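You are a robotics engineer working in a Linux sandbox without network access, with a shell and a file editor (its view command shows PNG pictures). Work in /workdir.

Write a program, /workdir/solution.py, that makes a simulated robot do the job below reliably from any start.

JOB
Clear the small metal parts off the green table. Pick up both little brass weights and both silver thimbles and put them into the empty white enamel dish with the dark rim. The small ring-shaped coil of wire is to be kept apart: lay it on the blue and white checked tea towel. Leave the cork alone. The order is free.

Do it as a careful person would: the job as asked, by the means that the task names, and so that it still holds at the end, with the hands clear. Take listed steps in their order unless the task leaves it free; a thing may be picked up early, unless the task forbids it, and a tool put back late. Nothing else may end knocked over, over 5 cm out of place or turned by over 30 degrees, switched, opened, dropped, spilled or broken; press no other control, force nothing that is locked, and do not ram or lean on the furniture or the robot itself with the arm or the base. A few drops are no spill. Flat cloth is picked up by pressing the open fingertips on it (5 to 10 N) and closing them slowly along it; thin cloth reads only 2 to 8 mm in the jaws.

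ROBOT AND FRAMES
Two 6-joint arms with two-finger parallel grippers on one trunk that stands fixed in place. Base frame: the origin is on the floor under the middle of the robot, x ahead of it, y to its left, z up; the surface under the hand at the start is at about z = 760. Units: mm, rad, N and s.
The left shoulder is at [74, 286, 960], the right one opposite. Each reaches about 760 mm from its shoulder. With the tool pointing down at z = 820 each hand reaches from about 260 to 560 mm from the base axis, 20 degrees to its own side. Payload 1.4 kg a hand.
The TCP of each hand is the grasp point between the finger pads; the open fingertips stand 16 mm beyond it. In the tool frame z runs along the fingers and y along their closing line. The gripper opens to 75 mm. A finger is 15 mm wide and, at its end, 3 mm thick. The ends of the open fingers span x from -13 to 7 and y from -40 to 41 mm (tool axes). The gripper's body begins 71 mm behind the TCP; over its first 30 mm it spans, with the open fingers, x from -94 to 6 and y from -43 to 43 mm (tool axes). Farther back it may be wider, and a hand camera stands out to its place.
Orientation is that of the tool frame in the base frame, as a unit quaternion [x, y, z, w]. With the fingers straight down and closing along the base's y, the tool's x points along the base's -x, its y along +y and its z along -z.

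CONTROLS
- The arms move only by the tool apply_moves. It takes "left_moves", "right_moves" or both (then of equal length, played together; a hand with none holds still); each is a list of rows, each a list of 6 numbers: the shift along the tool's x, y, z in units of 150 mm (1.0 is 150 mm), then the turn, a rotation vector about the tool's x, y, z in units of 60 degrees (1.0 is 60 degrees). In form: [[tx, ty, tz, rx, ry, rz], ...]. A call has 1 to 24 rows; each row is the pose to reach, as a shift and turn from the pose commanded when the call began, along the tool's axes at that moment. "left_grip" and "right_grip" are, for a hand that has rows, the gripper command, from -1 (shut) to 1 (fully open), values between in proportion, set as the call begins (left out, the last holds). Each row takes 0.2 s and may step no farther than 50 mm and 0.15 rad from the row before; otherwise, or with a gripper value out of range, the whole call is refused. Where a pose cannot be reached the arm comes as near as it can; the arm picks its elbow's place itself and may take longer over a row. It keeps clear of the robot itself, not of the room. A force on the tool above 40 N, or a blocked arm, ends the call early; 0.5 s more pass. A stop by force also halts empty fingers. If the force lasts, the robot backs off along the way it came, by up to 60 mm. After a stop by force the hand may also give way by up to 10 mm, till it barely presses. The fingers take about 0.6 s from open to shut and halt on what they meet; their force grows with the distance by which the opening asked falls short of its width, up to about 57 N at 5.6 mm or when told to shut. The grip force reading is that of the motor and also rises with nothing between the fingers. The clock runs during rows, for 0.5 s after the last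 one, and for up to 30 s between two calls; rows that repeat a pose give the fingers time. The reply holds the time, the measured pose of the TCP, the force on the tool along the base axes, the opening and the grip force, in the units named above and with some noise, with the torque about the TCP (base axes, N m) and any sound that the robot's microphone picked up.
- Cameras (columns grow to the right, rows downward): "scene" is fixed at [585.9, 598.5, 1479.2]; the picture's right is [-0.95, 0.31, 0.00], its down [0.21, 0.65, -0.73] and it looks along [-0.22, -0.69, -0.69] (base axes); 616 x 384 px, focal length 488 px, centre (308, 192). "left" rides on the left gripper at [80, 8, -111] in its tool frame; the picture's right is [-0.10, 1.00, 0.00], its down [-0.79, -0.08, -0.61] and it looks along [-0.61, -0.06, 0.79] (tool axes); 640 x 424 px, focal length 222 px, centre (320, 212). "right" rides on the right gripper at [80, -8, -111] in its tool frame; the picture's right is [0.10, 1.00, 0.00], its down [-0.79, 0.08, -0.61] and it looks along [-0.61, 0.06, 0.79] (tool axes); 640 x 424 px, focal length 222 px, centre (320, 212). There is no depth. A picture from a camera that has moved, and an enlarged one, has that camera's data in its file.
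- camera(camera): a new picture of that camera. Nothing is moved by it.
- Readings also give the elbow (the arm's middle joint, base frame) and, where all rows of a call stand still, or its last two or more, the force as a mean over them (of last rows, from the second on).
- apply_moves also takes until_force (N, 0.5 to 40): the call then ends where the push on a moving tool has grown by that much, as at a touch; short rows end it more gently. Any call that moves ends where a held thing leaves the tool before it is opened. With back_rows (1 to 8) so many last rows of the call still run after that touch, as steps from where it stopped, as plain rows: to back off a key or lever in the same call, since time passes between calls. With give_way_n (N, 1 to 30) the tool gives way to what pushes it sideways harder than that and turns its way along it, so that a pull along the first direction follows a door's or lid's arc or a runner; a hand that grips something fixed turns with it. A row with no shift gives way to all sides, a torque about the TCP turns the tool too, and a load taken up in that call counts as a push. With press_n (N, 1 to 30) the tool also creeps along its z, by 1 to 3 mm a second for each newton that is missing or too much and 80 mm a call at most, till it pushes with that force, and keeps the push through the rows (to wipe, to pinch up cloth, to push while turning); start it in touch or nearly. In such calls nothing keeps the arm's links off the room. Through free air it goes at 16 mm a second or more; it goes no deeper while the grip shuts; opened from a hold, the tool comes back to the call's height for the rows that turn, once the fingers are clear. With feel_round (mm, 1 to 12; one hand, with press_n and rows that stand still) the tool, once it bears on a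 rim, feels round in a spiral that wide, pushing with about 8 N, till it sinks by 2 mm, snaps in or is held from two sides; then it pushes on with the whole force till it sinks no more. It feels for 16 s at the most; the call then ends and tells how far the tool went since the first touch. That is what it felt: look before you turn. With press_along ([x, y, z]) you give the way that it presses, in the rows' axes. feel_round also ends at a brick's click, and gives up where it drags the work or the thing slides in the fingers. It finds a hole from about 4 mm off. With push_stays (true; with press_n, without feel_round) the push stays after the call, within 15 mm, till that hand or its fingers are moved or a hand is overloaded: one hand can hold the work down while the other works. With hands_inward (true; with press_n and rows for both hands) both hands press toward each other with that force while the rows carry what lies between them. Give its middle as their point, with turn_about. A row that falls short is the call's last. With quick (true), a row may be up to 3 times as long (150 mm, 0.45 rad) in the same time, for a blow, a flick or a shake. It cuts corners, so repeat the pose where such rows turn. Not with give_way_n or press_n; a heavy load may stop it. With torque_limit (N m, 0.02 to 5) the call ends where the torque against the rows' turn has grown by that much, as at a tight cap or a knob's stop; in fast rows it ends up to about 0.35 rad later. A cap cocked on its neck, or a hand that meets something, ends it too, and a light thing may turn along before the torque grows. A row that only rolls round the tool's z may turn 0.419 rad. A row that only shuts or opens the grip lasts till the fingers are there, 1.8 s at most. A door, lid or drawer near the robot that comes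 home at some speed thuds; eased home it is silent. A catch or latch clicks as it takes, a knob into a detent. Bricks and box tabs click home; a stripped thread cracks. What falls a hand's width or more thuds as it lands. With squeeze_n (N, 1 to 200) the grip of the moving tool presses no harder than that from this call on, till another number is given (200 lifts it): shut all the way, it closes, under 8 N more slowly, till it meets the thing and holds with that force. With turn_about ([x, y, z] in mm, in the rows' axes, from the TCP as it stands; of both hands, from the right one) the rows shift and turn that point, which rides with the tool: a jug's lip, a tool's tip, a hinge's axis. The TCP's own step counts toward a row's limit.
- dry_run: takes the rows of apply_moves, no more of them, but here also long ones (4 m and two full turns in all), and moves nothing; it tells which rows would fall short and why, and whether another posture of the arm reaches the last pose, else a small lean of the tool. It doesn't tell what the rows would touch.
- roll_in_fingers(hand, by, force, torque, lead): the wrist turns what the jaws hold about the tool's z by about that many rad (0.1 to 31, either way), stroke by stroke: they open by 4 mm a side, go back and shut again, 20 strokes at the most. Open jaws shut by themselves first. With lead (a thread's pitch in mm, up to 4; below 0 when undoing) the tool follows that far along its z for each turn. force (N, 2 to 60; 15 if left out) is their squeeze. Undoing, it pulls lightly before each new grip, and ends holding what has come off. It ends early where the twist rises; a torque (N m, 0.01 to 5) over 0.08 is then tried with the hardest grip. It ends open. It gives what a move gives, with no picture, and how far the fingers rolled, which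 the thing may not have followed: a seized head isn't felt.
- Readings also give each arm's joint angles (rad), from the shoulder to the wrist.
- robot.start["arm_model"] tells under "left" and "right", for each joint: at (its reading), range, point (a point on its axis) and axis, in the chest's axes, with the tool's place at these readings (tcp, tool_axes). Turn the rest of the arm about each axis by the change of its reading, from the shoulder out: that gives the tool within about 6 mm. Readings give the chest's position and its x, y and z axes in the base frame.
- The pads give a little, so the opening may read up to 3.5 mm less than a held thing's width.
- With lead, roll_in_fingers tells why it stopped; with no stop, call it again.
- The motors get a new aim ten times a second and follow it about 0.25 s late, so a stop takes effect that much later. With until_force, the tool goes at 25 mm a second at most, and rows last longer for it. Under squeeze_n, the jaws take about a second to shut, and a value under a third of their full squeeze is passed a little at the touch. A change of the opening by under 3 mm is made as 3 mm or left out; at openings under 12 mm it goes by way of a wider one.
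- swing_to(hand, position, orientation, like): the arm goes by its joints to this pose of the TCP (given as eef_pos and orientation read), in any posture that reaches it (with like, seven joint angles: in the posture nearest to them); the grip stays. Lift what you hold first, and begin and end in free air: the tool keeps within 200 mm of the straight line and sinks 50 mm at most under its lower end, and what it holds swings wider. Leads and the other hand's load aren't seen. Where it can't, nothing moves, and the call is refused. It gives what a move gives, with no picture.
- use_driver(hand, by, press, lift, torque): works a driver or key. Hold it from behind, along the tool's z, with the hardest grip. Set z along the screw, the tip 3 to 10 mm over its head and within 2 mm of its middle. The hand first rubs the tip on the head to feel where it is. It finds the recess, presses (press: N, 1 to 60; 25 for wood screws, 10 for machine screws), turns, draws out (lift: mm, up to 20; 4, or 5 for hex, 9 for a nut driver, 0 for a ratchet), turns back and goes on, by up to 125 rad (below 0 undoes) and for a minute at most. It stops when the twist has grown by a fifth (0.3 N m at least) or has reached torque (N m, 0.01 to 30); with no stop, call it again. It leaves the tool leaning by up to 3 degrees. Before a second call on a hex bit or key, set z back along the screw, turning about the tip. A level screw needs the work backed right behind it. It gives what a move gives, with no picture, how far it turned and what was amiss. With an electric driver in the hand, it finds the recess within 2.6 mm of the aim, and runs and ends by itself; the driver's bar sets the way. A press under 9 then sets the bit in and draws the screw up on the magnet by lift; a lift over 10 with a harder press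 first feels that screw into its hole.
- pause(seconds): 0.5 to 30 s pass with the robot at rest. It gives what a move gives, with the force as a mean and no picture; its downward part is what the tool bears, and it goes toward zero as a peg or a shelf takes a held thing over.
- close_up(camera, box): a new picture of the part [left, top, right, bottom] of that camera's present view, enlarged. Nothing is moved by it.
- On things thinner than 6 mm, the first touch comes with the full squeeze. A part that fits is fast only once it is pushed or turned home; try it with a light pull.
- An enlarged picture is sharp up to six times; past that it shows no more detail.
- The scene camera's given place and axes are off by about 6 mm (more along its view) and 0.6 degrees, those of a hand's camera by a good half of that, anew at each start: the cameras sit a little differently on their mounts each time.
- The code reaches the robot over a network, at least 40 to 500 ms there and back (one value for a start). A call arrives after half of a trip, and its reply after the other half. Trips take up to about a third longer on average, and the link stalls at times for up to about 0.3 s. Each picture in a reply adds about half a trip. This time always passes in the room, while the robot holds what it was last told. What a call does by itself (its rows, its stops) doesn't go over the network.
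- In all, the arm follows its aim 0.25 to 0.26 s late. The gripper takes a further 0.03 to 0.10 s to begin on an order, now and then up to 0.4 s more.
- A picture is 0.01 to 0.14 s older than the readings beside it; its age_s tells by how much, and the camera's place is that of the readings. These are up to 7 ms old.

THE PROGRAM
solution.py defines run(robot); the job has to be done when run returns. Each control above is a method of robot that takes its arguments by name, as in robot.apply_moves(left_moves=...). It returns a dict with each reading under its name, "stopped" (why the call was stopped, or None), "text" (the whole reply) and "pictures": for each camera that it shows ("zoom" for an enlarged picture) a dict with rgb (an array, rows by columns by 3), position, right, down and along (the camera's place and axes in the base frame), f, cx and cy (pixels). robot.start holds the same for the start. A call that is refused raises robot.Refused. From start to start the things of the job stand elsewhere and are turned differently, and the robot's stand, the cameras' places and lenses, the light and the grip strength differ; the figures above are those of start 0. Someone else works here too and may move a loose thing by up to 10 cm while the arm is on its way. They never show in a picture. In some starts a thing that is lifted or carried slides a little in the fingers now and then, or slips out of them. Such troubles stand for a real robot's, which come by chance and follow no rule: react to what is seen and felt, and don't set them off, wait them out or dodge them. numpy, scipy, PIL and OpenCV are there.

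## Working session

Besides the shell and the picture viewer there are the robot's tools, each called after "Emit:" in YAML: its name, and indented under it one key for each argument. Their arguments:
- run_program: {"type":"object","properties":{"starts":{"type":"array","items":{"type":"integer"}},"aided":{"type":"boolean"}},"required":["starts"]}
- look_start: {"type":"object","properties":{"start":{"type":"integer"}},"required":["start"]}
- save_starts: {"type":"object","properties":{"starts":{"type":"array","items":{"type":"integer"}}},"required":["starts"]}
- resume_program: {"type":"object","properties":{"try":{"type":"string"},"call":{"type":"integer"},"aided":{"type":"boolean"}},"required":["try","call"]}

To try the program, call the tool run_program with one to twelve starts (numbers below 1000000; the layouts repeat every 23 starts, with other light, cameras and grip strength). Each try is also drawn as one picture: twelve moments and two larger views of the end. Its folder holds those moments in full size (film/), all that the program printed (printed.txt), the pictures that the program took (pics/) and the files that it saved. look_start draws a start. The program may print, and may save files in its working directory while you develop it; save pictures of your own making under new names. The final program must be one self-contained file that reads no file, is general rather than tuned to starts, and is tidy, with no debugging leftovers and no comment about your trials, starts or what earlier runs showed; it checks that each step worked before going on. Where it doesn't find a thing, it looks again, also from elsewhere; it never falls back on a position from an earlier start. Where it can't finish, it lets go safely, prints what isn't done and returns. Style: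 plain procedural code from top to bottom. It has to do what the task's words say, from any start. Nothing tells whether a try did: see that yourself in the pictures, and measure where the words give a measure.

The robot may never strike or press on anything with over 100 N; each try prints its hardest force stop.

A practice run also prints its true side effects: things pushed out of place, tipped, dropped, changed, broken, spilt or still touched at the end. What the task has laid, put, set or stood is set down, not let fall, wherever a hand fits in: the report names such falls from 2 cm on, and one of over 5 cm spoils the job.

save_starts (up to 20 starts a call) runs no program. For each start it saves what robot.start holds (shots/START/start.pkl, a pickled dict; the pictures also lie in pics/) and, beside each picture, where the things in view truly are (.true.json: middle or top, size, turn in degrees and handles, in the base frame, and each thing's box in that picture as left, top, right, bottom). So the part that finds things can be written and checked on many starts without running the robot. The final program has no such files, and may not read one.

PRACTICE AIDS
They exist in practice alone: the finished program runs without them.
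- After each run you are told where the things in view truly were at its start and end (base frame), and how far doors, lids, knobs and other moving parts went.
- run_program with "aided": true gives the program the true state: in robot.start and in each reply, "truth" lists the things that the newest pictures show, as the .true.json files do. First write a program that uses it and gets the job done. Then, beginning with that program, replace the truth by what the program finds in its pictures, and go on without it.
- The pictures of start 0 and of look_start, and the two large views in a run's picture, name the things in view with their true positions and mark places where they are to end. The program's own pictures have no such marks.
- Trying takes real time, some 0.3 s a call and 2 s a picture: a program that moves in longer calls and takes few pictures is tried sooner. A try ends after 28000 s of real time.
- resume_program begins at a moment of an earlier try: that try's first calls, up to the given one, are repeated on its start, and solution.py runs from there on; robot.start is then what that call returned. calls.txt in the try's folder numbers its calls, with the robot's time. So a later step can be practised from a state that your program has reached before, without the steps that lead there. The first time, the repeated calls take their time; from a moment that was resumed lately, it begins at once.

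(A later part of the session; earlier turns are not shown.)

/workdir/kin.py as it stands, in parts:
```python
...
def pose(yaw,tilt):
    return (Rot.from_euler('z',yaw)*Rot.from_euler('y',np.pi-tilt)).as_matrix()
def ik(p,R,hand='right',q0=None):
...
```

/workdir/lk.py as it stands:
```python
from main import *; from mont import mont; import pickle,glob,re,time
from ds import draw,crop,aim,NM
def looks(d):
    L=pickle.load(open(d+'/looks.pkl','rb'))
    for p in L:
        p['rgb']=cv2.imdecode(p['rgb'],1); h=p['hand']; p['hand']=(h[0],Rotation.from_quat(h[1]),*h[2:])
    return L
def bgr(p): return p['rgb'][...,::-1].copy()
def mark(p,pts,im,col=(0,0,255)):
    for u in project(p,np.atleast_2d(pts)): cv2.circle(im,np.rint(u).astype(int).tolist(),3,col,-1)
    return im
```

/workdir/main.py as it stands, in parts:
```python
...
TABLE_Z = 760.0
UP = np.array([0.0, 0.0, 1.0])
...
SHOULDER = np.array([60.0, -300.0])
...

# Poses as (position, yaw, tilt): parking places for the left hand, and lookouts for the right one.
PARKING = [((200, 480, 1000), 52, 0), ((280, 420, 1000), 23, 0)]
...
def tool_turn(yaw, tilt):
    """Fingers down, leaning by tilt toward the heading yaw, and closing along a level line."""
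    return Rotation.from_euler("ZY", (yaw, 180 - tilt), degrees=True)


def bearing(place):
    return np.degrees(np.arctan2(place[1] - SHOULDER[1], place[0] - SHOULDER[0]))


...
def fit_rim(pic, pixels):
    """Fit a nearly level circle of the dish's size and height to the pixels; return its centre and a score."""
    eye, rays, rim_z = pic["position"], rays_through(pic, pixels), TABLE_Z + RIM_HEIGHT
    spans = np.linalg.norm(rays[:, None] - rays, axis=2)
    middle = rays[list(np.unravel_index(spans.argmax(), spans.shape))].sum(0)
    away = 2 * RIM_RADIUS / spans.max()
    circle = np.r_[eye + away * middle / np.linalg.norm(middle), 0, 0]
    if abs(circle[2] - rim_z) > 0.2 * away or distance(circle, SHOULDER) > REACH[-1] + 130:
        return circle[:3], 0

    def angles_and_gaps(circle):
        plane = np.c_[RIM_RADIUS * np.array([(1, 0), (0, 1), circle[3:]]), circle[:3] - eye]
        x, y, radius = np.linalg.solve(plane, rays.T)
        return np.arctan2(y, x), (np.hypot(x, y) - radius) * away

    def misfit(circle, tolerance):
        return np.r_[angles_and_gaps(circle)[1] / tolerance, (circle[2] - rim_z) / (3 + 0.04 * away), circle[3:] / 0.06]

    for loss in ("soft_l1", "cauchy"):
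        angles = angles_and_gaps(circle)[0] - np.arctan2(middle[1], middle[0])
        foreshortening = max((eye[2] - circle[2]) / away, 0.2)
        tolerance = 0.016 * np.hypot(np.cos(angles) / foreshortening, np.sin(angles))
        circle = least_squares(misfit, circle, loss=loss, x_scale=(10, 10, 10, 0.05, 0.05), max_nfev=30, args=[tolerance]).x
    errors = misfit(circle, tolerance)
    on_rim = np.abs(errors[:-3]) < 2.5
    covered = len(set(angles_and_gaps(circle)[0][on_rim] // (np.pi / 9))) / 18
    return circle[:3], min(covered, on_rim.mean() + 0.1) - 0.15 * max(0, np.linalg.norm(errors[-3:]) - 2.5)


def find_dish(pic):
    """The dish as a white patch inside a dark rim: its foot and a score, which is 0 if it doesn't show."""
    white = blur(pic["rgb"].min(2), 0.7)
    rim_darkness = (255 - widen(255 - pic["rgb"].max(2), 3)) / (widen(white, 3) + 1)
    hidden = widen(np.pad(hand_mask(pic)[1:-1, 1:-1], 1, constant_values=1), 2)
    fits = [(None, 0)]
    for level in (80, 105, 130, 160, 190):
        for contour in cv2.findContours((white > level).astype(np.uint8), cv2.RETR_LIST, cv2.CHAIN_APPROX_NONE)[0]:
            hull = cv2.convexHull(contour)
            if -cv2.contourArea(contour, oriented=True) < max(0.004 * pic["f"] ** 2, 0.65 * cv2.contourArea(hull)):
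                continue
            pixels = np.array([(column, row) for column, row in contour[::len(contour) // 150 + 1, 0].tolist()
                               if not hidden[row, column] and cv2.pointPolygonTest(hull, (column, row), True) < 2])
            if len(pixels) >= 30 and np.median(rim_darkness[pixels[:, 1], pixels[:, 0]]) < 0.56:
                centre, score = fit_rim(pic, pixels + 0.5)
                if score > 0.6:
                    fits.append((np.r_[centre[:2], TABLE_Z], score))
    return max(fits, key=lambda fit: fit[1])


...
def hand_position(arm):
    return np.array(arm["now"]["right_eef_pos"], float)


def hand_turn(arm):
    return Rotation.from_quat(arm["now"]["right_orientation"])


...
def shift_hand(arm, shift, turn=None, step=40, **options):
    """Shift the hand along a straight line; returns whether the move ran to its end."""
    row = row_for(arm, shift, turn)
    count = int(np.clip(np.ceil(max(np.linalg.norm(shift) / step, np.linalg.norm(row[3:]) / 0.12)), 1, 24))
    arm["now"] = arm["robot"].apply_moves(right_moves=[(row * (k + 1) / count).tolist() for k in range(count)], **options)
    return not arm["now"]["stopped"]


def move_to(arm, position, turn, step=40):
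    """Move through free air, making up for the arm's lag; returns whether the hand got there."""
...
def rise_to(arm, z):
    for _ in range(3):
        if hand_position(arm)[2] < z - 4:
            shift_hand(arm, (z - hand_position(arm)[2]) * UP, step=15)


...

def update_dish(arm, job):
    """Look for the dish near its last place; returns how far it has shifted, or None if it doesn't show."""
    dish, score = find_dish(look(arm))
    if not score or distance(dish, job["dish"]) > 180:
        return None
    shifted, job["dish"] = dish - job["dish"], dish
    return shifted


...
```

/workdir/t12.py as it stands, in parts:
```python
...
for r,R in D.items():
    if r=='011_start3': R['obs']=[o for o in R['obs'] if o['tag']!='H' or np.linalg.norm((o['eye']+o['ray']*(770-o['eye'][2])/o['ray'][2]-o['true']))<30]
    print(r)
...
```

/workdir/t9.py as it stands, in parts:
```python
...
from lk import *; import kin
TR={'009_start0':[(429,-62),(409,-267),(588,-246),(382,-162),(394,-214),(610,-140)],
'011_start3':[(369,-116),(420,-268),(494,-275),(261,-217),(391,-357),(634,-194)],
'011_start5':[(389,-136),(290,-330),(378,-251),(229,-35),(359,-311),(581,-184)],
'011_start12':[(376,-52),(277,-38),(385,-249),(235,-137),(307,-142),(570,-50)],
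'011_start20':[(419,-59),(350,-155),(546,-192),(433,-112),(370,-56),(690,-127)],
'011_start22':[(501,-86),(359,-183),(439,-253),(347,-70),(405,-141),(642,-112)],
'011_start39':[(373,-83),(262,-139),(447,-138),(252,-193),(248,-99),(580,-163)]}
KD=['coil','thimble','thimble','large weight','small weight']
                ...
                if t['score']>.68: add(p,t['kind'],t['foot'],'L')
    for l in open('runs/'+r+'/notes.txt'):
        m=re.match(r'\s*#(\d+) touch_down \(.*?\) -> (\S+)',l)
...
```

```bash
cd /workdir && cat > t13.py <<'E'
from lk import *; import main,sys
REF={'009_start0':(-1.4,.5),'011_start3':(-2.8,2.5),'011_start5':(-2.4,.8),'011_start12':(3.0,2.3),'011_start20':(2,-2.6),'011_start22':(-1.3,-2.6),'011_start39':(-3.1,4.5)}
src=open('main.py').read()
src=src.replace("circle[3:] / 0.06","circle[3:] / 0.3").replace("(3 + 0.04 * away)","(10 + 0.1 * away)").replace("return circle[:3], min(covered","return circle, min(covered").replace('fits.append((np.r_[centre[:2], TABLE_Z], score))','fits.append((centre, score))')
G={}; exec(src,G)
for r,ref in REF.items():
    print(r,ref); notes=open('runs/'+r+'/notes.txt').read()
    td={int(a):float(b) for a,b in re.findall(r'#(\d+) touch_down \(\S+,781\) -> (\S+)',notes)}
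    for p in looks('runs/'+r):
        if p['f']>300 or not ('update_dish' in p['stack'] or p['stack']==['survey']) or p['n']>400: continue
        c,s=G['find_dish'](p)
        if not s: continue
        n=np.r_[-c[3],-c[4],1]; v=np.cross(n/np.linalg.norm(n),UP); v=Rotation.from_euler('z',-bearing(p['hand'][0]),degrees=True).apply(v)
        d=c[:3]-p['position']; nxt=[td[k] for k in td if 0<k-p['n']<16]
        E=Rotation.from_rotvec(np.cross(n/np.linalg.norm(n),UP)); cz=(E.apply(c[:3]-p['hand'][0])+p['hand'][0])[2]
        print(f"   #{p['n']:3} {p['stack'][0]:13} dist {np.linalg.norm(d):.0f} view {np.degrees(np.arccos(-d[2]/np.linalg.norm(d))):.0f} sc {s:.2f} err",np.degrees(v[:2]).round(1),'z',round(c[2]-801,1),round(cz-801,1),nxt)
E
python t13.py
```

```text
009_start0 (-1.4, 0.5)
   #  5 survey        dist 720 view 56 sc 0.83 err [12.6  6. ] z -96.9 -216.4 []
   # 10 survey        dist 742 view 57 sc 0.72 err [12.1 -2.7] z -93.9 -215.1 []
   # 14 survey        dist 343 view 42 sc 1.00 err [-1.   0.8] z 2.3 0.4 []
   # 20 pick_up       dist 270 view 60 sc 0.89 err [-1.2  0.2] z 0.5 -1.7 []
   # 44 put_in_dish   dist 158 view 50 sc 0.89 err [-0.7  1.3] z -1.5 -1.5 [0.98]
   # 60 put_in_dish   dist 179 view 43 sc 0.94 err [-0.1  2.1] z -0.6 -0.3 []
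   # 89 put_in_dish   dist 153 view 51 sc 0.94 err [-1.   1.2] z -2.0 -1.5 [1.28]
   #103 put_in_dish   dist 171 view 42 sc 0.89 err [-0.7  2.4] z -2.7 -1.9 []
   #131 put_in_dish   dist 178 view 52 sc 0.83 err [-1.1  0.7] z -0.9 -1.4 [1.05]
   #146 put_in_dish   dist 195 view 45 sc 1.00 err [-0.4  1.4] z -0.2 -0.7 []
   #174 put_in_dish   dist 176 view 52 sc 0.89 err [-1.2  1. ] z -0.5 -0.5 [0.65]
   #190 put_in_dish   dist 201 view 44 sc 1.00 err [-1.3  1.1] z -1.6 -1.5 []
   #196 pick_up       dist 322 view 60 sc 0.89 err [-1.4  1.2] z -6.5 -4.8 []
   #265 survey        dist 770 view 55 sc 0.83 err [15.9  4.8] z -127.1 -270.5 []
   #269 survey        dist 738 view 57 sc 0.72 err [11.2 -1. ] z -92.4 -201.2 []
   #273 survey        dist 340 view 42 sc 1.00 err [-1.   1.1] z 4.2 1.9 []
   #279 count_in_dish dist 280 view 38 sc 1.00 err [-0.6  1.6] z -0.2 -1.9 []
011_start3 (-2.8, 2.5)
   #  5 survey        dist 742 view 58 sc 0.72 err [ 8.4 10.1] z -83.1 -202.4 []
   # 14 survey        dist 345 view 45 sc 0.94 err [-1.1  3.1] z 8.9 2.7 []
   # 20 pick_up       dist 265 view 53 sc 1.00 err [-1.   3.3] z 9.4 0.7 []
   # 58 put_in_dish   dist 148 view 55 sc 0.89 err [-0.8  3.3] z 4.2 4.4 [7.48]
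   # 71 put_in_dish   dist 167 view 52 sc 1.00 err [-0.8  5.3] z 16.7 16.8 []
   # 78 pick_up       dist 433 view 61 sc 0.67 err [11.5  8.5] z -49.1 -125.1 []
   #117 put_in_dish   dist 131 view 56 sc 0.83 err [-0.6  3.4] z 4.0 5.4 [18.05]
   #130 put_in_dish   dist 168 view 57 sc 0.89 err [-0.9  2.8] z 5.1 3.9 [5.64]
   #144 put_in_dish   dist 198 view 55 sc 0.94 err [-1.1  5.3] z 23.5 19.9 []
   #195 put_in_dish   dist 151 view 53 sc 0.94 err [-0.7  3.1] z 4.5 4.9 [40.24]
   #200 put_in_dish   dist 166 view 57 sc 0.89 err [-1.   2.9] z 5.6 5.0 [40.24]
   #212 put_in_dish   dist 125 view 55 sc 0.83 err [-0.4  3.8] z 3.9 5.7 [8.62]
   #227 put_in_dish   dist 144 view 45 sc 0.78 err [-1.  4.] z 4.5 6.5 []
   #287 put_in_dish   dist 151 view 58 sc 0.89 err [-0.8  3.1] z 5.8 5.5 [33.7]
   #298 put_in_dish   dist 160 view 55 sc 0.89 err [-1.   3.1] z 5.3 4.6 [21.49]
   #313 put_in_dish   dist 179 view 54 sc 0.89 err [-1.3  3.1] z 4.4 2.8 [5.04]
   #330 put_in_dish   dist 200 view 50 sc 0.94 err [-1.4  3.1] z 5.7 3.8 []
011_start5 (-2.4, 0.8)
   #  5 survey        dist 711 view 55 sc 0.78 err [11.1  5.6] z -96.2 -205.5 []
   # 13 survey        dist 314 view 36 sc 1.00 err [-1.1  1.8] z 2.3 0.3 []
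   # 61 put_in_dish   dist 157 view 41 sc 0.94 err [0.1 2.4] z -0.9 -0.4 [4.38]
   # 79 put_in_dish   dist 186 view 35 sc 0.89 err [0.7 2.6] z 0.4 1.3 []
   #109 put_in_dish   dist 157 view 41 sc 0.94 err [-0.   1.5] z -2.1 -1.9 [1.3]
   #125 put_in_dish   dist 178 view 35 sc 0.78 err [-1.8  2. ] z -3.1 -2.0 []
   #153 put_in_dish   dist 176 view 42 sc 0.89 err [-1.   1.5] z -1.7 -1.7 [1.23]
   #171 put_in_dish   dist 200 view 37 sc 1.00 err [-1.2  2. ] z -1.3 -1.5 []
   #199 put_in_dish   dist 177 view 43 sc 0.83 err [-0.5  2.2] z -0.9 -1.6 [0.64]
   #215 put_in_dish   dist 202 view 38 sc 0.94 err [0.4 2.4] z -1.3 -1.8 []
   #264 survey        dist 716 view 55 sc 0.82 err [11.9  6.4] z -100.7 -219.2 []
   #272 survey        dist 320 view 37 sc 1.00 err [-1.1  1.9] z 1.8 -0.5 []
   #276 count_in_dish dist 253 view 37 sc 1.00 err [-0.8  2. ] z 0.4 -0.7 []
011_start12 (3.0, 2.3)
   # 11 survey        dist 672 view 53 sc 0.83 err [11.4  4.2] z -98.4 -186.8 []
   # 16 survey        dist 350 view 47 sc 0.94 err [1.1 6.5] z 13.4 2.9 []
   # 58 put_in_dish   dist 143 view 54 sc 0.89 err [1.8 6.8] z 8.1 10.5 [15.48]
   # 75 put_in_dish   dist 144 view 55 sc 0.89 err [2.3 6.9] z 9.0 9.4 [15.24]
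   # 91 put_in_dish   dist 165 view 57 sc 0.83 err [1.5 6.5] z 10.6 8.9 [26.04]
   #103 put_in_dish   dist 166 view 55 sc 0.89 err [1.6 6.2] z 9.8 7.6 [13.14]
   #115 put_in_dish   dist 192 view 59 sc 0.89 err [ 1.3 10.6] z 42.8 34.5 []
   #161 put_in_dish   dist 117 view 57 sc 0.78 err [2.5 7.1] z 9.6 13.3 [15.26]
   #179 put_in_dish   dist 156 view 56 sc 0.83 err [2.1 6.5] z 9.3 8.3 [11.05]
   #191 put_in_dish   dist 178 view 59 sc 0.94 err [ 1.6 10.3] z 41.4 36.3 []
   #237 put_in_dish   dist 146 view 53 sc 0.94 err [2.  6.7] z 8.1 9.4 [11.0]
   #252 put_in_dish   dist 171 view 46 sc 0.94 err [2.2 6.4] z 9.5 10.2 []
   #336 put_in_dish   dist 150 view 57 sc 0.89 err [1.7 6.3] z 11.1 10.0 [15.47]
   #353 put_in_dish   dist 176 view 55 sc 0.83 err [1.7 6.1] z 10.3 7.2 [9.56]
   #369 put_in_dish   dist 200 view 52 sc 0.89 err [1.6 7.3] z 17.7 12.8 []
   #380 pick_up       dist 308 view 68 sc 0.61 err [0.7 6.5] z 28.4 11.0 []
011_start20 (2, -2.6)
   # 15 survey        dist 397 view 48 sc 1.00 err [ 0.2 -2.5] z -11.4 -3.2 []
   # 21 pick_up       dist 281 view 51 sc 1.00 err [ 0.7 -3.2] z -12.3 -3.0 []
   # 45 put_in_dish   dist 148 view 65 sc 1.00 err [-1.4 -1.5] z -6.9 -7.6 []
   # 49 put_in_dish   dist 152 view 67 sc 1.00 err [-1.8 -2.4] z -7.6 -7.3 []
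   # 69 put_in_dish   dist 176 view 55 sc 0.89 err [-2.  -1.9] z -7.2 -6.8 []
   # 75 pick_up       dist 394 view 57 sc 0.67 err [12.   2.8] z -46.1 -106.5 []
   #104 put_in_dish   dist 143 view 69 sc 1.00 err [-1.6 -1.4] z -7.4 -7.8 []
   #115 put_in_dish   dist 142 view 66 sc 0.94 err [-2.1 -2.2] z -7.9 -7.5 []
   #133 put_in_dish   dist 156 view 55 sc 0.72 err [-2.3 -1.5] z -8.5 -8.1 []
   #162 put_in_dish   dist 178 view 65 sc 0.94 err [-1.4 -3.4] z -8.8 -7.8 [-5.88]
   #179 put_in_dish   dist 208 view 46 sc 0.83 err [-2.2 -6.2] z -31.6 -31.6 []
   #216 put_in_dish   dist 196 view 64 sc 0.94 err [-1.1 -1.9] z -7.7 -5.8 []
   #219 put_in_dish   dist 180 view 66 sc 0.94 err [-1.3 -1.6] z -8.4 -7.1 [-5.66]
   #238 put_in_dish   dist 198 view 47 sc 0.83 err [-1.1 -3.7] z -27.4 -26.4 []
   #264 survey        dist 401 view 48 sc 1.00 err [-0.  -2.8] z -10.2 -0.7 []
   #268 count_in_dish dist 272 view 52 sc 1.00 err [-1.3 -2.6] z -9.6 -5.8 []
   #356 survey        dist 398 view 48 sc 1.00 err [ 0.2 -2.9] z -10.4 -0.5 []
   #362 count_in_dish dist 270 view 53 sc 1.00 err [-1.2 -2.7] z -9.0 -5.0 []
011_start22 (-1.3, -2.6)
   #  5 survey        dist 685 view 54 sc 0.72 err [11.8 -0.2] z -94.8 -177.6 []
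   # 13 survey        dist 363 view 44 sc 1.00 err [-2.1 -3. ] z -9.8 -2.7 []
   # 57 put_in_dish   dist 165 view 57 sc 0.94 err [-2.6 -3.3] z -8.6 -9.2 [-7.28]
   # 77 put_in_dish   dist 166 view 48 sc 0.83 err [-2.8  0.5] z 4.6 3.6 []
   #107 put_in_dish   dist 147 view 55 sc 0.94 err [-3.1 -2.9] z -10.8 -10.2 [-8.06]
   #127 put_in_dish   dist 173 view 45 sc 0.83 err [-2.9 -2. ] z -9.8 -9.1 []
   #156 put_in_dish   dist 177 view 56 sc 0.94 err [-2.3 -3.4] z -8.4 -7.7 [-6.46]
   #174 put_in_dish   dist 212 view 44 sc 1.00 err [-2.3 -1.3] z 0.6 0.1 []
   #204 put_in_dish   dist 173 view 55 sc 0.89 err [-2.7 -3.4] z -10.8 -8.7 [-7.04]
   #223 put_in_dish   dist 200 view 45 sc 1.00 err [-2.4 -2.7] z -9.0 -7.4 []
   #229 pick_up       dist 294 view 53 sc 0.89 err [-2.2 -3.7] z -14.7 -3.6 []
   #253 pick_up       dist 300 view 55 sc 0.89 err [-2.3 -3.2] z -12.5 -2.5 []
   #257 survey        dist 688 view 53 sc 0.78 err [10.1  1.6] z -98.6 -177.0 []
   #266 survey        dist 362 view 43 sc 1.00 err [-1.9 -3.1] z -9.9 -2.8 []
   #270 count_in_dish dist 266 view 46 sc 1.00 err [-2.8 -3. ] z -10.4 -7.2 []
   #322 survey        dist 645 view 55 sc 0.72 err [23.9 -5.8] z -66.1 -193.3 []
   #331 survey        dist 366 view 43 sc 1.00 err [-2.2 -3.1] z -8.6 -1.6 []
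   #336 count_in_dish dist 266 view 47 sc 1.00 err [-2.8 -3. ] z -11.1 -7.6 []
011_start39 (-3.1, 4.5)
   #  5 survey        dist 698 view 54 sc 0.83 err [11.9  8.1] z -100.6 -219.6 []
   # 11 survey        dist 682 view 53 sc 0.67 err [ 8.7 -1.7] z -109.3 -185.4 []
   # 16 survey        dist 319 view 41 sc 1.00 err [-2.6  5.6] z 12.3 3.4 []
   # 22 pick_up       dist 373 view 61 sc 0.61 err [-3. 16.] z -12.3 23.5 []
   # 80 pick_up       dist 450 view 52 sc 0.70 err [13.1 18. ] z -105.2 -193.4 []
   #145 put_in_dish   dist 144 view 48 sc 0.89 err [-1.7  5.4] z 5.4 6.8 [7.84]
   #161 put_in_dish   dist 174 view 42 sc 1.00 err [-1.3  5.1] z 8.3 8.6 []
   #210 put_in_dish   dist 149 view 45 sc 0.94 err [-1.7  4.7] z 3.4 5.3 [10.14]
   #222 put_in_dish   dist 180 view 41 sc 0.94 err [-3.4  5.8] z 4.1 5.7 []
   #271 put_in_dish   dist 169 view 47 sc 0.83 err [-1.7  5.4] z 6.4 5.2 [26.48]
   #282 put_in_dish   dist 172 view 47 sc 0.83 err [-2.4  5.1] z 3.9 3.2 [5.32]
   #296 put_in_dish   dist 198 view 49 sc 0.89 err [-2.3  9.1] z 27.4 23.1 []
   #348 put_in_dish   dist 114 view 45 sc 0.78 err [-3.5  5.4] z 3.5 8.4 [9.65]
   #352 put_in_dish   dist 131 view 47 sc 0.78 err [-3.4  5. ] z 4.6 7.2 [9.65]
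   #366 put_in_dish   dist 166 view 39 sc 0.83 err [-3.5  6.2] z 5.8 8.5 []
```

```bash
cd /workdir && cat > t7.py <<'E'
from kin import *
import main as M
def q3(r,z,t):
    q,e=ik(np.array([60+r*np.cos(.3),-300+r*np.sin(.3),z]),pose(.3,np.radians(t))); return q[2] if e<2 else 0
rs=[400,450,500,550,600,625,650,675,700]
print('     ',rs)
for z in (776,836,876):
    print(z,'now ',[round(float(q3(r,z,max(12,np.interp(r,M.REACH,M.REACH_TILT)))),2) for r in rs])
for need in (0.5,0.6,0.7):
  for z in (776,836,930):
    print(need,z,[next((t for t in range(0,75) if q3(r,z,t)>need),None) for r in rs])
E
python t7.py; for s in 3 20 22; do echo == $s; grep "touch_down\|STOP\|>> pick\|grip\|identify\|find_in" runs/011_start$s/notes.txt | cut -c1-170; done
```

```text
      [400, 450, 500, 550, 600, 625, 650, 675, 700]
776 now  [1.74, 1.43, 1.03, 0.82, 0.8, 0.79, 0.76, 0.76, 0.71]
836 now  [1.66, 1.34, 0.9, 0.66, 0.66, 0.67, 0.66, 0.7, 0.68]
876 now  [1.57, 1.25, 0.75, 0.32, 0.39, 0.45, 0.46, 0.56, 0.59]
0.5 776 [0, 0, 4, 16, 28, 34, 40, 47, 54]
0.5 836 [0, 0, 7, 18, 30, 36, 42, 48, 55]
0.5 930 [0, 3, 14, 25, 36, 42, 48, 54, 60]
0.6 776 [0, 0, 5, 17, 29, 35, 41, 48, 56]
0.6 836 [0, 0, 8, 19, 31, 37, 43, 49, 56]
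0.6 930 [0, 3, 15, 26, 37, 43, 49, 55, 61]
0.7 776 [0, 0, 6, 18, 30, 36, 42, 50, 58]
0.7 836 [0, 0, 9, 21, 32, 38, 44, 51, 58]
0.7 930 [0, 5, 17, 28, 38, 44, 50, 56, 63]
== 3
#16 >> pick_up   <thimble (505,-266) 0.83>
  #36 touch_down (495,-274,777) -> 1.79 off [ 0.4 -0.3] 11.4 6.7 4.2 6.9 5.8 5.1 2.8 4.0 2.7 0.3 0.2 -0.5
  #50 touch_down (488,-274,777) -> 1.79 off [ 0.9 -0.3] 0.7 4.2 5.3 4.5 2.3 2.8 4.7 3.5 1.1 0.3 -0.3
 #52 grip 16.4
 #68 touch_down (649,-207,781) -> 7.48 off [2.1 0.6] 7.1 13.1 7.7 8.5 2.4 9.7 0.5 1.1 1.2 -0.5
 #72 identify <thimble (679,-201) 0.79>
#72 >> pick_up   <thimble (483,-243) 0.80>
  #95 touch_down (421,-267,777) -> 1.79 off [-0.4  0. ] 6.1 5.9 2.9 10.8 6.4 5.3 4.7 3.6 3.1 3.3 0.4 0.2 -0.7
  #108 touch_down (414,-268,777) -> 1.79 off [0.2 0. ] 0.7 4.7 6.8 5.1 4.1 3.2 3.9 1.2 0.4 -0.6
 #110 grip 16.4
 #124 touch_down (641,-168,781) -> 18.05 off [1.3 2.3] 27.9 1.2 1.0 2.8 0.6 -0.0 -0.4
 #140 touch_down (622,-215,781) -> 5.64 off [0.2 0.5] 8.8 8.0 11.1 6.4 5.7 5.8 2.1 0.2 0.4 -0.9
 #145 identify <thimble (657,-206) 0.68>
#145 >> pick_up   <thimble (412,-237) 0.82>
  #174 touch_down (337,-363,777) -> 1.89 off [-0.3 -0. ] 5.9 10.3 8.4 6.4 5.1 4.3 4.1 3.9 1.4 0.5 0.1 -0.6
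  #187 touch_down (331,-364,777) -> 1.59 off [-0.6  0.1] 1.2 5.7 5.0 5.8 3.4 4.2 2.2 0.4 0.4 -0.6
 #189 grip 13.7
 #206 touch_down (615,-173,781) -> 40.24 off [2.1 0.2] 0.8 19.2 -1.2 0.8 -0.0 -7.5
 #224 touch_down (663,-188,781) -> 8.62 off [3.2 0. ] 17.1 0.1 4.6 5.1 4.2 11.1 0.8 1.0 2.0 -0.1 0.2 -0.4
 #228 identify <small weight (684,-184) 0.58 ax[-0. -1.  0.]>
#228 >> pick_up   <small weight (401,-347) 0.81>
#232 >> pick_up   <small weight (383,-320) 0.82>
#236 >> pick_up   <large weight (258,-192) 0.74>
  #268 touch_down (259,-210,777) -> 2.19 off [ 1.5 -0.8] 8.8 10.2 7.0 7.7 4.3 3.2 4.8 4.0 0.3 -0.0 -0.5
  #279 touch_down (255,-213,777) -> 1.69 off [-0.4  0.6] 1.5 6.9 5.5 3.9 4.1 3.7 0.1 -0.0 -0.4
 #281 grip 18.7
 #293 touch_down (632,-193,781) -> 33.70 off [ 3.9 -0. ] 7.7 13.7 0.8 -0.1 -0.8 -7.2
 #306 touch_down (639,-230,781) -> 21.49 off [ 2.1 -0.4] 12.9 3.4 2.3 13.2 6.1 -0.4 0.7 -0.7
 #326 touch_down (607,-192,781) -> 5.04 off [ 0.2 -0.1] 18.0 7.2 0.9 3.5 14.5 2.1 4.5 2.2 2.5 3.2 0.5 0.1 -0.5
 #331 identify <large weight (626,-190) 0.92>
#331 >> pick_up   <coil (365,-93) 0.82>
  #351 touch_down (364,-108,777) -> 3.29 off [-0.1 -0.4] 9.7 9.9 9.2 4.1 3.7 4.3 4.7 1.8 0.4 0.3 -0.7
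  #365 touch_down (362,-113,777) -> 3.09 off [1.5 0.4] 0.7 3.8 6.1 5.5 3.2 5.0 3.4 1.4 0.3 0.2 -0.6
 #367 grip 52.6
 #381 touch_down (422,74,777) -> 20.09 off [-0.6  0.6] 10.0 7.2 12.3 4.7 1.9 0.2 0.8 -0.9
 #398 touch_down (420,74,777) -> 7.33 off [-0.8  0.2] 10.2 12.4 2.2 1.0 3.9 11.5 0.8 6.1 1.9 0.1 0.2 -0.6
 #419 find_in_dish -> [<large weight (627,-190) 0.94> <small weight (692,-179) 0.80> <thimble (676,-208) 0.74> <thimble (643,-206) 0.50>]
== 20
#17 >> pick_up   <thimble (535,-198) 0.75>
  #37 touch_down (540,-197,777) -> -2.01 off [-0.1 -0.4] 9.7 8.0 5.4 10.1 2.9 3.4 4.2 4.8 3.3 1.3 0.2 -0.2
 #39 grip 16.0
 #65 touch_down (684,-129,780) -> -6.90 off [1.4 1. ] 6.2 10.6 -2.4 -0.0 2.4 6.0 8.2 5.3 1.6 4.8 5.9 3.2 5.7 -0.2 0.2 -0.0
 #70 identify <thimble (692,-120) 0.74>
#70 >> pick_up   <thimble (535,-225) 0.79>
#76 >> pick_up   <large weight (427,-138) 0.89>
  #96 touch_down (428,-117,777) -> -2.01 off [-0.1  0.2] 10.3 10.1 8.4 6.5 3.7 4.4 3.2 4.4 3.8 0.6 0.1 -0.1
 #98 grip 18.8
 #110 touch_down (706,-141,780) -> 23.29 off [ 2.3 -1.3] 8.1 11.7 7.7 0.7 -0.6 0.3
 #129 touch_down (693,-107,780) -> 13.06 off [4.3 0.8] -4.8 13.7 -1.1 3.6 4.4 1.4 3.0 7.6 11.0 2.5 0.6 0.4 0.1 -0.8
 #134 identify <large weight (703,-103) 0.80>
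#134 >> pick_up   <small weight (366,-77) 0.85>
  #154 touch_down (368,-60,777) -> -1.11 off [1. 1.] 9.2 7.3 6.3 8.4 4.4 4.8 3.7 4.1 2.5 0.1 0.2 -0.5
 #156 grip 13.6
 #175 touch_down (676,-155,781) -> -5.88 off [ 1.9 -0.2] 9.9 13.1 2.9 3.8 8.3 5.1 8.5 2.6 4.5 3.3 0.3 -0.3 -0.0
 #180 identify <small weight (650,-163) 0.43>
#180 >> pick_up   <thimble (341,-175) 0.83>
  #208 touch_down (343,-161,777) -> -2.61 off [1.3 0.5] 4.5 7.3 12.0 8.4 3.7 4.7 3.5 4.3 3.7 3.4 0.2 0.1 -0.1
 #210 grip 16.0
 #234 touch_down (667,-116,781) -> -5.66 off [3.6 0.3] 14.7 9.3 4.3 6.5 2.1 3.3 2.6 9.8 -0.9 2.9 2.6 3.3 0.7 0.3 -0.5
 #239 identify <thimble (661,-117) 0.57>
#239 >> pick_up   <coil (412,-87) 0.77>
 #269 find_in_dish -> [<small weight (673,-155) 0.83> <small weight (704,-111) 0.74> <thimble (671,-125) 0.54>]
#269 >> pick_up   <coil (409,-87) 0.75>
  #291 touch_down (407,-72,777) -> -2.94 off [0.8 1.3] 7.1 7.5 9.9 5.3 5.2 3.6 4.7 2.2 4.7 1.7 0.1 0.2 -0.5
  #306 touch_down (415,-66,777) -> -3.04 off [-0.1  0.3] -6.2 9.5 5.2 5.4 4.4 3.5 3.3 2.5 3.1 0.2 0.1 -0.4
 #308 grip 52.8
 #322 touch_down (462,87,777) -> 35.34 off [2.  1.9] 20.1 5.5 0.4 0.6 -0.2
 #341 touch_down (462,88,777) -> 0.24 off [0.9 1.3] 4.0 13.1 15.2 0.1 10.5 3.2 1.1 3.3 3.0 6.1 2.8 0.2 0.5 -0.6
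 #363 find_in_dish -> [<small weight (674,-156) 0.82> <small weight (705,-112) 0.75> <thimble (671,-125) 0.55>]
== 22
#15 >> pick_up   <small weight (382,-160) 0.81>
  #35 touch_down (395,-149,777) -> -3.01 off [-0.4 -1.2] 8.2 7.9 9.0 6.8 4.9 4.3 3.4 5.1 3.9 1.2 0.3 -0.2
  #49 touch_down (400,-150,777) -> -2.81 off [ 0.9 -0.7] -1.3 6.3 4.7 4.4 4.7 3.9 3.7 4.0 1.1 0.2 -0.3
 #51 grip 13.8
 #72 touch_down (656,-132,781) -> -7.28 off [4.  0.3] 13.2 7.7 9.1 8.7 2.7 0.7 3.4 3.9 0.9 5.6 4.6 1.7 0.3 0.1 -0.3
 #74 STOP apply_moves None ['right hand out of reach, approached as far as the arm can: row 7 (row 7: the arm is stretched; short by 13.0 mm and 0.0 rad)']
 #75 STOP apply_moves None ['right hand out of reach, approached as far as the arm can: row 2 (row 2: the arm is stretched; short by 8.0 mm and 0.0 rad)']
 #78 identify <small weight (668,-125) 0.83>
#78 >> pick_up   <thimble (408,-271) 0.71>
  #99 touch_down (429,-253,777) -> -2.81 off [1.  0.6] 7.9 7.8 8.6 7.4 3.7 5.0 4.3 4.1 2.9 1.2 0.1 -0.2
 #101 grip 15.9
 #122 touch_down (642,-92,781) -> -8.06 off [3.1 2.1] 12.1 5.3 5.5 6.3 5.6 5.2 6.0 1.9 4.0 6.5 0.1 4.6 0.7 0.2 -0.4
 #128 identify <thimble (647,-86) 0.65>
#128 >> pick_up   <large weight (330,-86) 0.88>
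  #148 touch_down (340,-83,777) -> -2.91 off [-1.1  0.1] 10.8 10.5 8.0 5.8 4.8 4.1 3.2 5.3 2.9 0.2 -0.0 -0.3
 #150 grip 18.6
 #169 touch_down (628,-140,781) -> -6.46 off [2.2 0.1] 7.5 11.2 9.4 6.7 4.9 3.3 6.3 1.1 4.9 6.1 -0.2 0.5 -0.1
 #175 identify <large weight (647,-128) 0.63 ax[1.  0.3 0. ]>
#175 >> pick_up   <thimble (335,-198) 0.81>
  #196 touch_down (349,-191,777) -> -2.81 off [0.6 0.9] 10.2 8.7 5.7 6.1 4.3 4.2 3.1 4.1 4.0 0.7 0.1 -0.1
 #198 grip 15.9
 #219 touch_down (615,-104,781) -> -7.04 off [ 3.7 -0. ] 17.1 0.4 -0.4 4.3 7.2 8.4 2.4 6.3 3.8 4.8 1.9 5.0 0.4 0.4 -0.3
 #224 identify <thimble (620,-98) 0.41>
#224 >> pick_up   <coil (491,-90) 0.78>
  #246 touch_down (491,-93,777) -> -3.83 off [1.2 0.9] 10.6 7.4 8.8 6.3 4.7 4.7 3.3 3.5 4.7 0.6 0.1 -0.2
 #271 find_in_dish -> [<small weight (627,-132) 0.77> <small weight (646,-129) 0.47>]
#271 >> pick_up   <coil (391,-158) 0.77>
  #291 touch_down (405,-145,777) -> -3.44 off [-0.2 -0.1] 10.8 8.5 9.5 6.6 4.5 3.0 5.3 3.4 4.5 3.7 -0.0 0.2 -0.3
 #293 grip 52.2
 #315 touch_down (407,80,777) -> -2.11 off [1.3 1.7] 0.5 4.1 13.4 7.7 8.6 5.8 6.1 1.6 4.6 6.2 2.8 0.2 0.3 -0.4
 #337 find_in_dish -> [<small weight (627,-132) 0.79> <small weight (646,-130) 0.44>]
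```

```bash
cd /workdir && cat main.py > solution.py && cat >> solution.py <<'E'

def run(robot):
    arm = {"robot": robot, "now": robot.pause(seconds=0.5)}
    def show(t): 
        n=arm['now']; print(t,n['clock'],hand_position(arm),n['right_ft_force'],np.round(n['right_joint angles'],3)[[1,3,4]].tolist(),n['right_opening'],[l[:150] for l in n['text'].split('\n') if not l.startswith(('left','right_','chest','clock'))])
    def press(n,rows):
        arm['now']=robot.apply_moves(right_moves=[[0.0]*6]*rows,press_n=n,press_along=hand_turn(arm).inv().apply(-UP).tolist()); show(f'press {n} {rows}')
    show('start'); p0=hand_position(arm); t0=hand_turn(arm)
    for n,rows in ((2,1),(2,8),(4,8)):
        move_to(arm,np.r_[p0[:2],812],t0); show('low')
        press(n,rows); press(n,rows)
        arm['now']=robot.pause(seconds=1); show('pause')
        shift_hand(arm,3*UP); show('up3')
        shift_hand(arm,3*UP); show('up3')
        shift_hand(arm,3*UP); show('up3')
        rise_to(arm,835)
E
```

```text
(no output)
```

Emit:
resume_program:
  try: "011_start39"
  call: 145
  aided: true

```text
start 39: the program ran to its end; ended at 187 s after 27 calls; force stops 0; side effects: thimble is still touched; picture: runs/012_start39/film.png
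truly, at the start (base frame, mm): coil of wire middle [373.0, -83.0, 765.0], turned -129.0 degrees; tea towel middle [449.0, 209.0, 761.0], its own corners [[325.0, 445.0, 761.0], [276.0, 25.0, 761.0], [567.0, -18.0, 767.0], [618.0, 399.0, 761.0]], 100% lying open; thimble middle [262.0, -139.0, 770.0], turned 176.0 degrees; nut dish middle [580.0, -163.0, 781.0], turned 54.0 degrees; thimble middle [447.0, -138.0, 770.0], turned -42.0 degrees; fifty gram weight middle [252.0, -193.0, 773.0], turned -27.0 degrees; twenty gram weight middle [248.0, -99.0, 770.0], turned 168.0 degrees; coffee cup middle [525.0, -459.0, 790.0], turned -120.0 degrees; saucer middle [530.0, -450.0, 769.0], turned -103.0 degrees; coffee pot middle [678.0, -350.0, 810.0], turned -10.0 degrees; coffee cup middle [525.0, -599.0, 790.0], turned -120.0 degrees
truly, at the end (base frame, mm): coil of wire middle [373.0, -83.0, 765.0], turned -129.0 degrees; tea towel middle [449.0, 209.0, 761.0], its own corners [[325.0, 445.0, 761.0], [276.0, 25.0, 761.0], [567.0, -18.0, 767.0], [618.0, 399.0, 761.0]], 100% lying open; thimble middle [262.0, -139.0, 770.0], turned 176.0 degrees; nut dish middle [580.0, -163.0, 781.0], turned 54.0 degrees; thimble middle [609.0, -169.0, 822.0], turned -50.0 degrees; fifty gram weight middle [252.0, -193.0, 773.0], turned -27.0 degrees; twenty gram weight middle [248.0, -99.0, 770.0], turned 168.0 degrees; cork middle [730.0, -100.0, 777.0], turned -90.0 degrees; coffee pot middle [808.0, -220.0, 816.0], turned 10.0 degrees; coffee pot middle [678.0, -350.0, 810.0], turned -10.0 degrees; coffee cup middle [525.0, -459.0, 790.0], turned -120.0 degrees; saucer middle [530.0, -450.0, 769.0], turned -103.0 degrees; coffee cup middle [525.0, -599.0, 790.0], turned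 -120.0 degrees; saucer middle [530.0, -590.0, 769.0], turned -98.0 degrees; wire fridge shelf middle [694.0, 265.0, 782.0], turned -88.0 degrees; crisper cover middle [690.0, 265.0, 764.0], turned -89.0 degrees
urn about the tool's z of: [2.094, -2.094]"]
pause 158.8 [ 603.5 -167.4  806.5] [4.1, 0.7, 0.4] [1.129, 0.791, 0.834] 15.9 []
up3 159.7 [ 603.2 -167.7  806.8] [-0.3, 0.6, -0.6] [1.127, 0.792, 0.834] 15.9 ["right joints allow a turn about the tool's z of: [2.094, -2.094]"]
up3 160.6 [ 601.7 -168.   806.6] [-3.3, -0.2, -1.7] [1.126, 0.794, 0.84] 15.9 ["right joints allow a turn about the tool's z of: [2.094, -2.094]"]
up3 161.4 [ 603.6 -167.5  812.5] [-3.7, -0.4, -0.1] [1.124, 0.777, 0.852] 15.9 ["right joints allow a turn about the tool's z of: [2.094, -2.094]"]
low 163.3 [ 606.  -166.8  815.3] [6.5, 2.5, 1.3] [1.124, 0.768, 0.852] 15.9 ["right joints allow a turn about the tool's z of: [2.094, -2.094]"]
press 2 8 165.6 [ 608.2 -166.3  797.2] [3.3, 1.2, 0.9] [1.134, 0.822, 0.775] 15.9 ["right joints allow a turn about the tool's z of: [2.094, -2.094]"]
press 2 8 167.8 [ 610.6 -165.5  788.7] [-0.3, 0.0, 5.1] [1.141, 0.843, 0.735] 15.9 ["right joints allow a turn about the tool's z of: [2.094, -2.094]"]
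pause 169.5 [ 610.6 -165.5  788.7] [1.4, 0.5, 3.7] [1.141, 0.845, 0.735] 15.9 []
up3 170.3 [ 610.6 -165.5  789. ] [2.9, 1.9, 2.2] [1.141, 0.843, 0.735] 15.9 ["right joints allow a turn about the tool's z of: [2.094, -2.094]"]
up3 171.2 [ 610.5 -165.6  789.2] [-0.2, 0.2, 2.2] [1.14, 0.845, 0.735] 15.9 ["right joints allow a turn about the tool's z of: [2.094, -2.094]"]
up3 172.1 [ 610.3 -165.5  789.7] [-1.3, -0.2, 1.2] [1.14, 0.845, 0.735] 15.9 ["right joints allow a turn about the tool's z of: [2.094, -2.094]"]
low 175.5 [ 604.3 -167.9  813.7] [-14.9, -2.7, -0.2] [1.126, 0.768, 0.857] 15.9 ["right joints allow a turn about the tool's z of: [2.094, -2.094]"]
press 4 8 177.8 [ 607.5 -167.   795.1] [0.6, 0.4, 1.7] [1.147, 0.803, 0.792] 15.9 ["right joints allow a turn about the tool's z of: [2.094, -2.094]"]
press 4 8 180.0 [ 607.9 -166.7  788.1] [3.7, 1.7, 4.3] [1.152, 0.822, 0.763] 15.9 ["right joints allow a turn about the tool's z of: [2.094, -2.094]"]
pause 181.7 [ 608.  -166.7  788.2] [2.1, 1.5, 4.9] [1.152, 0.822, 0.763] 15.9 []
up3 182.5 [ 607.9 -166.7  788.5] [-0.4, 0.3, 2.9] [1.15, 0.824, 0.763] 15.9 ["right joints allow a turn about the tool's z of: [2.094, -2.094]"]
up3 183.4 [ 608.1 -166.6  788.7] [0.4, 0.7, 3.7] [1.15, 0.824, 0.763] 15.9 ["right joints allow a turn about the tool's z of: [2.094, -2.094]"]
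up3 184.2 [ 608.  -166.7  789. ] [-2.1, 0.4, 1.5] [1.148, 0.826, 0.763] 15.9 ["right joints allow a turn about the tool's z of: [2.094, -2.094]"]
```

```bash
cd /workdir && cat main.py > solution.py && cat >> solution.py <<'E'

def run(robot):
    arm = {"robot": robot, "now": robot.pause(seconds=0.5),"lens":None,"camera shift":np.zeros(3),"holding":True}
    def show(t): 
        n=arm['now']; print(t,n['clock'],hand_position(arm),n['right_opening'],n['right_finger_force'],n['stopped'],[(t['name'],t.get('middle')) for t in n.get('truth',[]) if 'coil' in str(t.get('name'))])
    show('start'); robot.close_up(camera='right',box=[213,141,427,283])
    t=tool_turn(50,20); p=hand_position(arm)
    for k in range(8):
        shift_hand(arm,np.array([6.5,24,0]),step=25); show(k)
        if k in (2,5): robot.close_up(camera='right',box=[213,141,427,283])
        if arm['now']['stopped']: break
E
```

```text
(no output)
```

Emit:
resume_program:
  try: "011_start39"
  call: 409
  aided: true

```text
start 39: the program ran to its end; ended at 416 s after 12 calls; force stops 0; side effects: wire is still touched; picture: runs/013_start39/film.png
truly, at the start (base frame, mm): coil of wire middle [373.0, -83.0, 765.0], turned -129.0 degrees; tea towel middle [449.0, 209.0, 761.0], its own corners [[325.0, 445.0, 761.0], [276.0, 25.0, 761.0], [567.0, -18.0, 767.0], [618.0, 399.0, 761.0]], 100% lying open; thimble middle [262.0, -139.0, 770.0], turned 176.0 degrees; nut dish middle [580.0, -163.0, 781.0], turned 54.0 degrees; thimble middle [447.0, -138.0, 770.0], turned -42.0 degrees; fifty gram weight middle [252.0, -193.0, 773.0], turned -27.0 degrees; twenty gram weight middle [248.0, -99.0, 770.0], turned 168.0 degrees; coffee cup middle [525.0, -459.0, 790.0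], turned -120.0 degrees; saucer middle [530.0, -450.0, 769.0], turned -103.0 degrees; coffee pot middle [678.0, -350.0, 810.0], turned -10.0 degrees; coffee cup middle [525.0, -599.0, 790.0], turned -120.0 degrees
truly, at the end (base frame, mm): coil of wire middle [424.0, 95.0, 814.0], turned -129.0 degrees; tea towel middle [449.0, 209.0, 761.0], its own corners [[325.0, 445.0, 761.0], [276.0, 25.0, 761.0], [567.0, -18.0, 767.0], [618.0, 399.0, 761.0]], 100% lying open; nut dish middle [581.0, -158.0, 781.0], turned 57.0 degrees; wire fridge shelf middle [680.0, 271.0, 772.0], turned -89.0 degrees; crisper cover middle [690.0, 265.0, 764.0], turned -89.0 degrees; wire fridge shelf middle [694.0, 265.0, 782.0], turned -88.0 degrees; cork middle [730.0, -100.0, 777.0], turned -90.0 degrees
start 407.8 [356.3 -78.6 838.3] 51.7 15.9 None []
0 408.9 [366.7 -53.6 847.5] 51.7 16.0 None [('coil of wire', None)]
1 409.8 [372.1 -31.4 845.6] 51.7 15.8 None [('coil of wire', None)]
2 410.6 [378.9  -6.7 846.1] 51.7 16.8 None [('coil of wire', None)]
3 411.8 [385.2  16.7 846.1] 51.7 16.3 None [('coil of wire', None)]
4 412.6 [392.1  41.2 846.3] 51.7 15.4 None [('coil of wire', None)]
5 413.5 [399.   65.5 847.3] 51.7 16.2 None [('coil of wire', None)]
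6 414.6 [405.6  90.  846.9] 51.7 16.3 None [('coil of wire', None)]
7 415.4 [413.6 115.1 847.7] 51.7 16.6 None [('coil of wire', None)]
```

```bash
cd /workdir && ls runs/013_start39/pics | tail -8; python - <<'E'
import cv2,glob,numpy as np
f=sorted(glob.glob('/workdir/runs/013_start39/pics/*zoom*.png'))[-3:]
cv2.imwrite('/workdir/my/s1.png',np.hstack([cv2.resize(cv2.imread(x),(640,424)) for x in f]))
E
```

```text
456_zoom.json
456_zoom.png
460_zoom.json
460_zoom.png
464_zoom.json
464_zoom.png
```

View /workdir/my/s1.png

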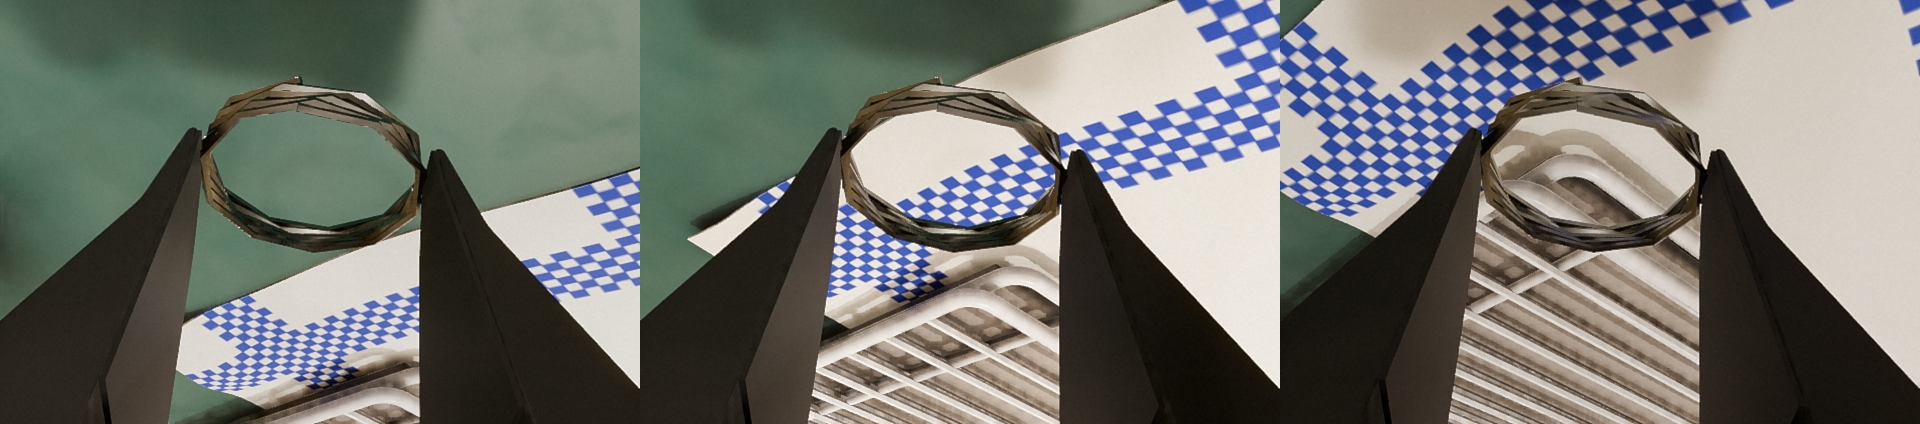

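```bash
cd /workdir && cat main.py > solution.py && cat >> solution.py <<'E'

def run(robot):
    arm = {"robot": robot, "now": robot.start,"lens":None,"camera shift":np.zeros(3),"holding":True}
    def show(t): 
        n=arm['now']; print(t,n['clock'],hand_position(arm),n['right_opening'],n['right_finger_force'],n['stopped'],[t for t in n.get('truth',[]) if 'coil' in str(t.get('name'))])
    show('start')
    t=tool_turn(50,20); t0=hand_turn(arm); p=hand_position(arm)
    for k in range(6):
        shift_hand(arm,(np.array([415,121,837.]) if k%2==0 else p)-hand_position(arm),t if k%2==0 else t0,step=25); show(k)
        if arm['now']['stopped']: break
        r=robot.camera(camera='right'); print([t for t in r['truth'] if 'coil' in t['name']])
E
```

```text
(no output)
```

Emit:
resume_program:
  try: "011_start39"
  call: 409
  aided: true

```text
start 39: the program ran to its end; ended at 412 s after 3 calls; force stops 0; side effects: coil of wire was let fall 5 cm into its place; picture: runs/014_start39/film.png
truly, at the start (base frame, mm): coil of wire middle [373.0, -83.0, 765.0], turned -129.0 degrees; tea towel middle [449.0, 209.0, 761.0], its own corners [[325.0, 445.0, 761.0], [276.0, 25.0, 761.0], [567.0, -18.0, 767.0], [618.0, 399.0, 761.0]], 100% lying open; thimble middle [262.0, -139.0, 770.0], turned 176.0 degrees; nut dish middle [580.0, -163.0, 781.0], turned 54.0 degrees; thimble middle [447.0, -138.0, 770.0], turned -42.0 degrees; fifty gram weight middle [252.0, -193.0, 773.0], turned -27.0 degrees; twenty gram weight middle [248.0, -99.0, 770.0], turned 168.0 degrees; coffee cup middle [525.0, -459.0, 790.0], turned -120.0 degrees; saucer middle [530.0, -450.0, 769.0], turned -103.0 degrees; coffee pot middle [678.0, -350.0, 810.0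], turned -10.0 degrees; coffee cup middle [525.0, -599.0, 790.0], turned -120.0 degrees
truly, at the end (base frame, mm): coil of wire middle [417.0, 86.0, 765.0], turned -103.0 degrees; tea towel middle [449.0, 209.0, 761.0], its own corners [[325.0, 445.0, 761.0], [275.0, 25.0, 761.0], [567.0, -20.0, 761.0], [618.0, 399.0, 761.0]], 100% lying open; thimble middle [596.0, -126.0, 774.0], turned 149.0 degrees; nut dish middle [581.0, -158.0, 781.0], turned 57.0 degrees; fifty gram weight middle [565.0, -142.0, 777.0], turned -58.0 degrees; twenty gram weight middle [615.0, -144.0, 774.0], turned 162.0 degrees; cork middle [730.0, -100.0, 777.0], turned -90.0 degrees; wire fridge shelf middle [680.0, 271.0, 772.0], turned -89.0 degrees; crisper cover middle [690.0, 265.0, 764.0], turned -89.0 degrees; wire fridge shelf middle [694.0, 265.0, 782.0], turned -88.0 degrees; coffee pot middle [678.0, -350.0, 810.0], turned -10.0 degrees; coffee pot middle [808.0, -220.0, 816.0], turned 10.0 degrees
start 406.6 [356.3 -78.7 838.3] 51.7 16.1 None [{'name': 'coil of wire', 'centre': [368.0, -87.0, 816.0], 'size': [54.0, 54.0, 10.0], 'yaw': -129.0, 'tilt': 2, 'foot_top_z': [810.0, 822.0]}]
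0 409.1 [422.4 123.6 850.6] 51.7 15.9 None [{'name': 'coil of wire', 'centre': [428.0, 102.0, 810.0], 'size': [54.0, 54.0, 10.0], 'yaw': -117.0, 'tilt': 2, 'foot_top_z': [803.0, 817.0]}]
[{'name': 'coil of wire', 'centre': [427.0, 100.0, 809.0], 'size': [54.0, 54.0, 10.0], 'yaw': -117.0, 'tilt': 3, 'foot_top_z': [802.0, 816.0]}]
1 411.6 [394.5  46.4 841.2] 27.9 0.0 stopped in row 4 (right hand): the held thing left the tool; the commanded pose is now the measured one [{'name': 'coil of wire', 'centre': [417.0, 86.0, 765.0], 'size': [54.0, 54.0, 10.0], 'yaw': -103.0, 'tilt': 1, 'foot_top_z': [760.0, 771.0]}]
```

```bash
cd /workdir && cat main.py > solution.py && cat >> solution.py <<'E'

def run(robot):
    arm = {"robot": robot, "now": robot.start,"lens":None,"camera shift":np.zeros(3),"holding":True}
    def show(t): 
        n=robot.pause(seconds=0.5); arm['now']=n; r=robot.camera(camera='right')
        c=np.array([t['centre'] for t in r['truth'] if 'thimble' in t['name'] and t['centre'][2]>790][:1]).ravel()
        if len(c): print(t,hand_position(arm).round(),'err',(c-hand_position(arm)-hand_turn(arm).apply((0,0,8))).round(),np.round(n['right_joint angles'],2).tolist())
        else: print('lost')
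    show('start')
    for r,b,z,t in ((400,20,850,12),(400,50,850,12),(470,50,850,12),(470,50,850,22),(550,50,850,22),(550,50,850,32),(550,20,850,32),(550,20,850,22),(470,20,850,22),(400,20,850,22),(300,20,850,12),(300,20,850,0),(400,20,850,12)):
        p=np.r_[SHOULDER+r*np.array([np.cos(np.radians(b)),np.sin(np.radians(b))]),z]
        move_to(arm,p,tool_turn(b,t),25); show((r,b,t))
E
```

```text
(no output)
```

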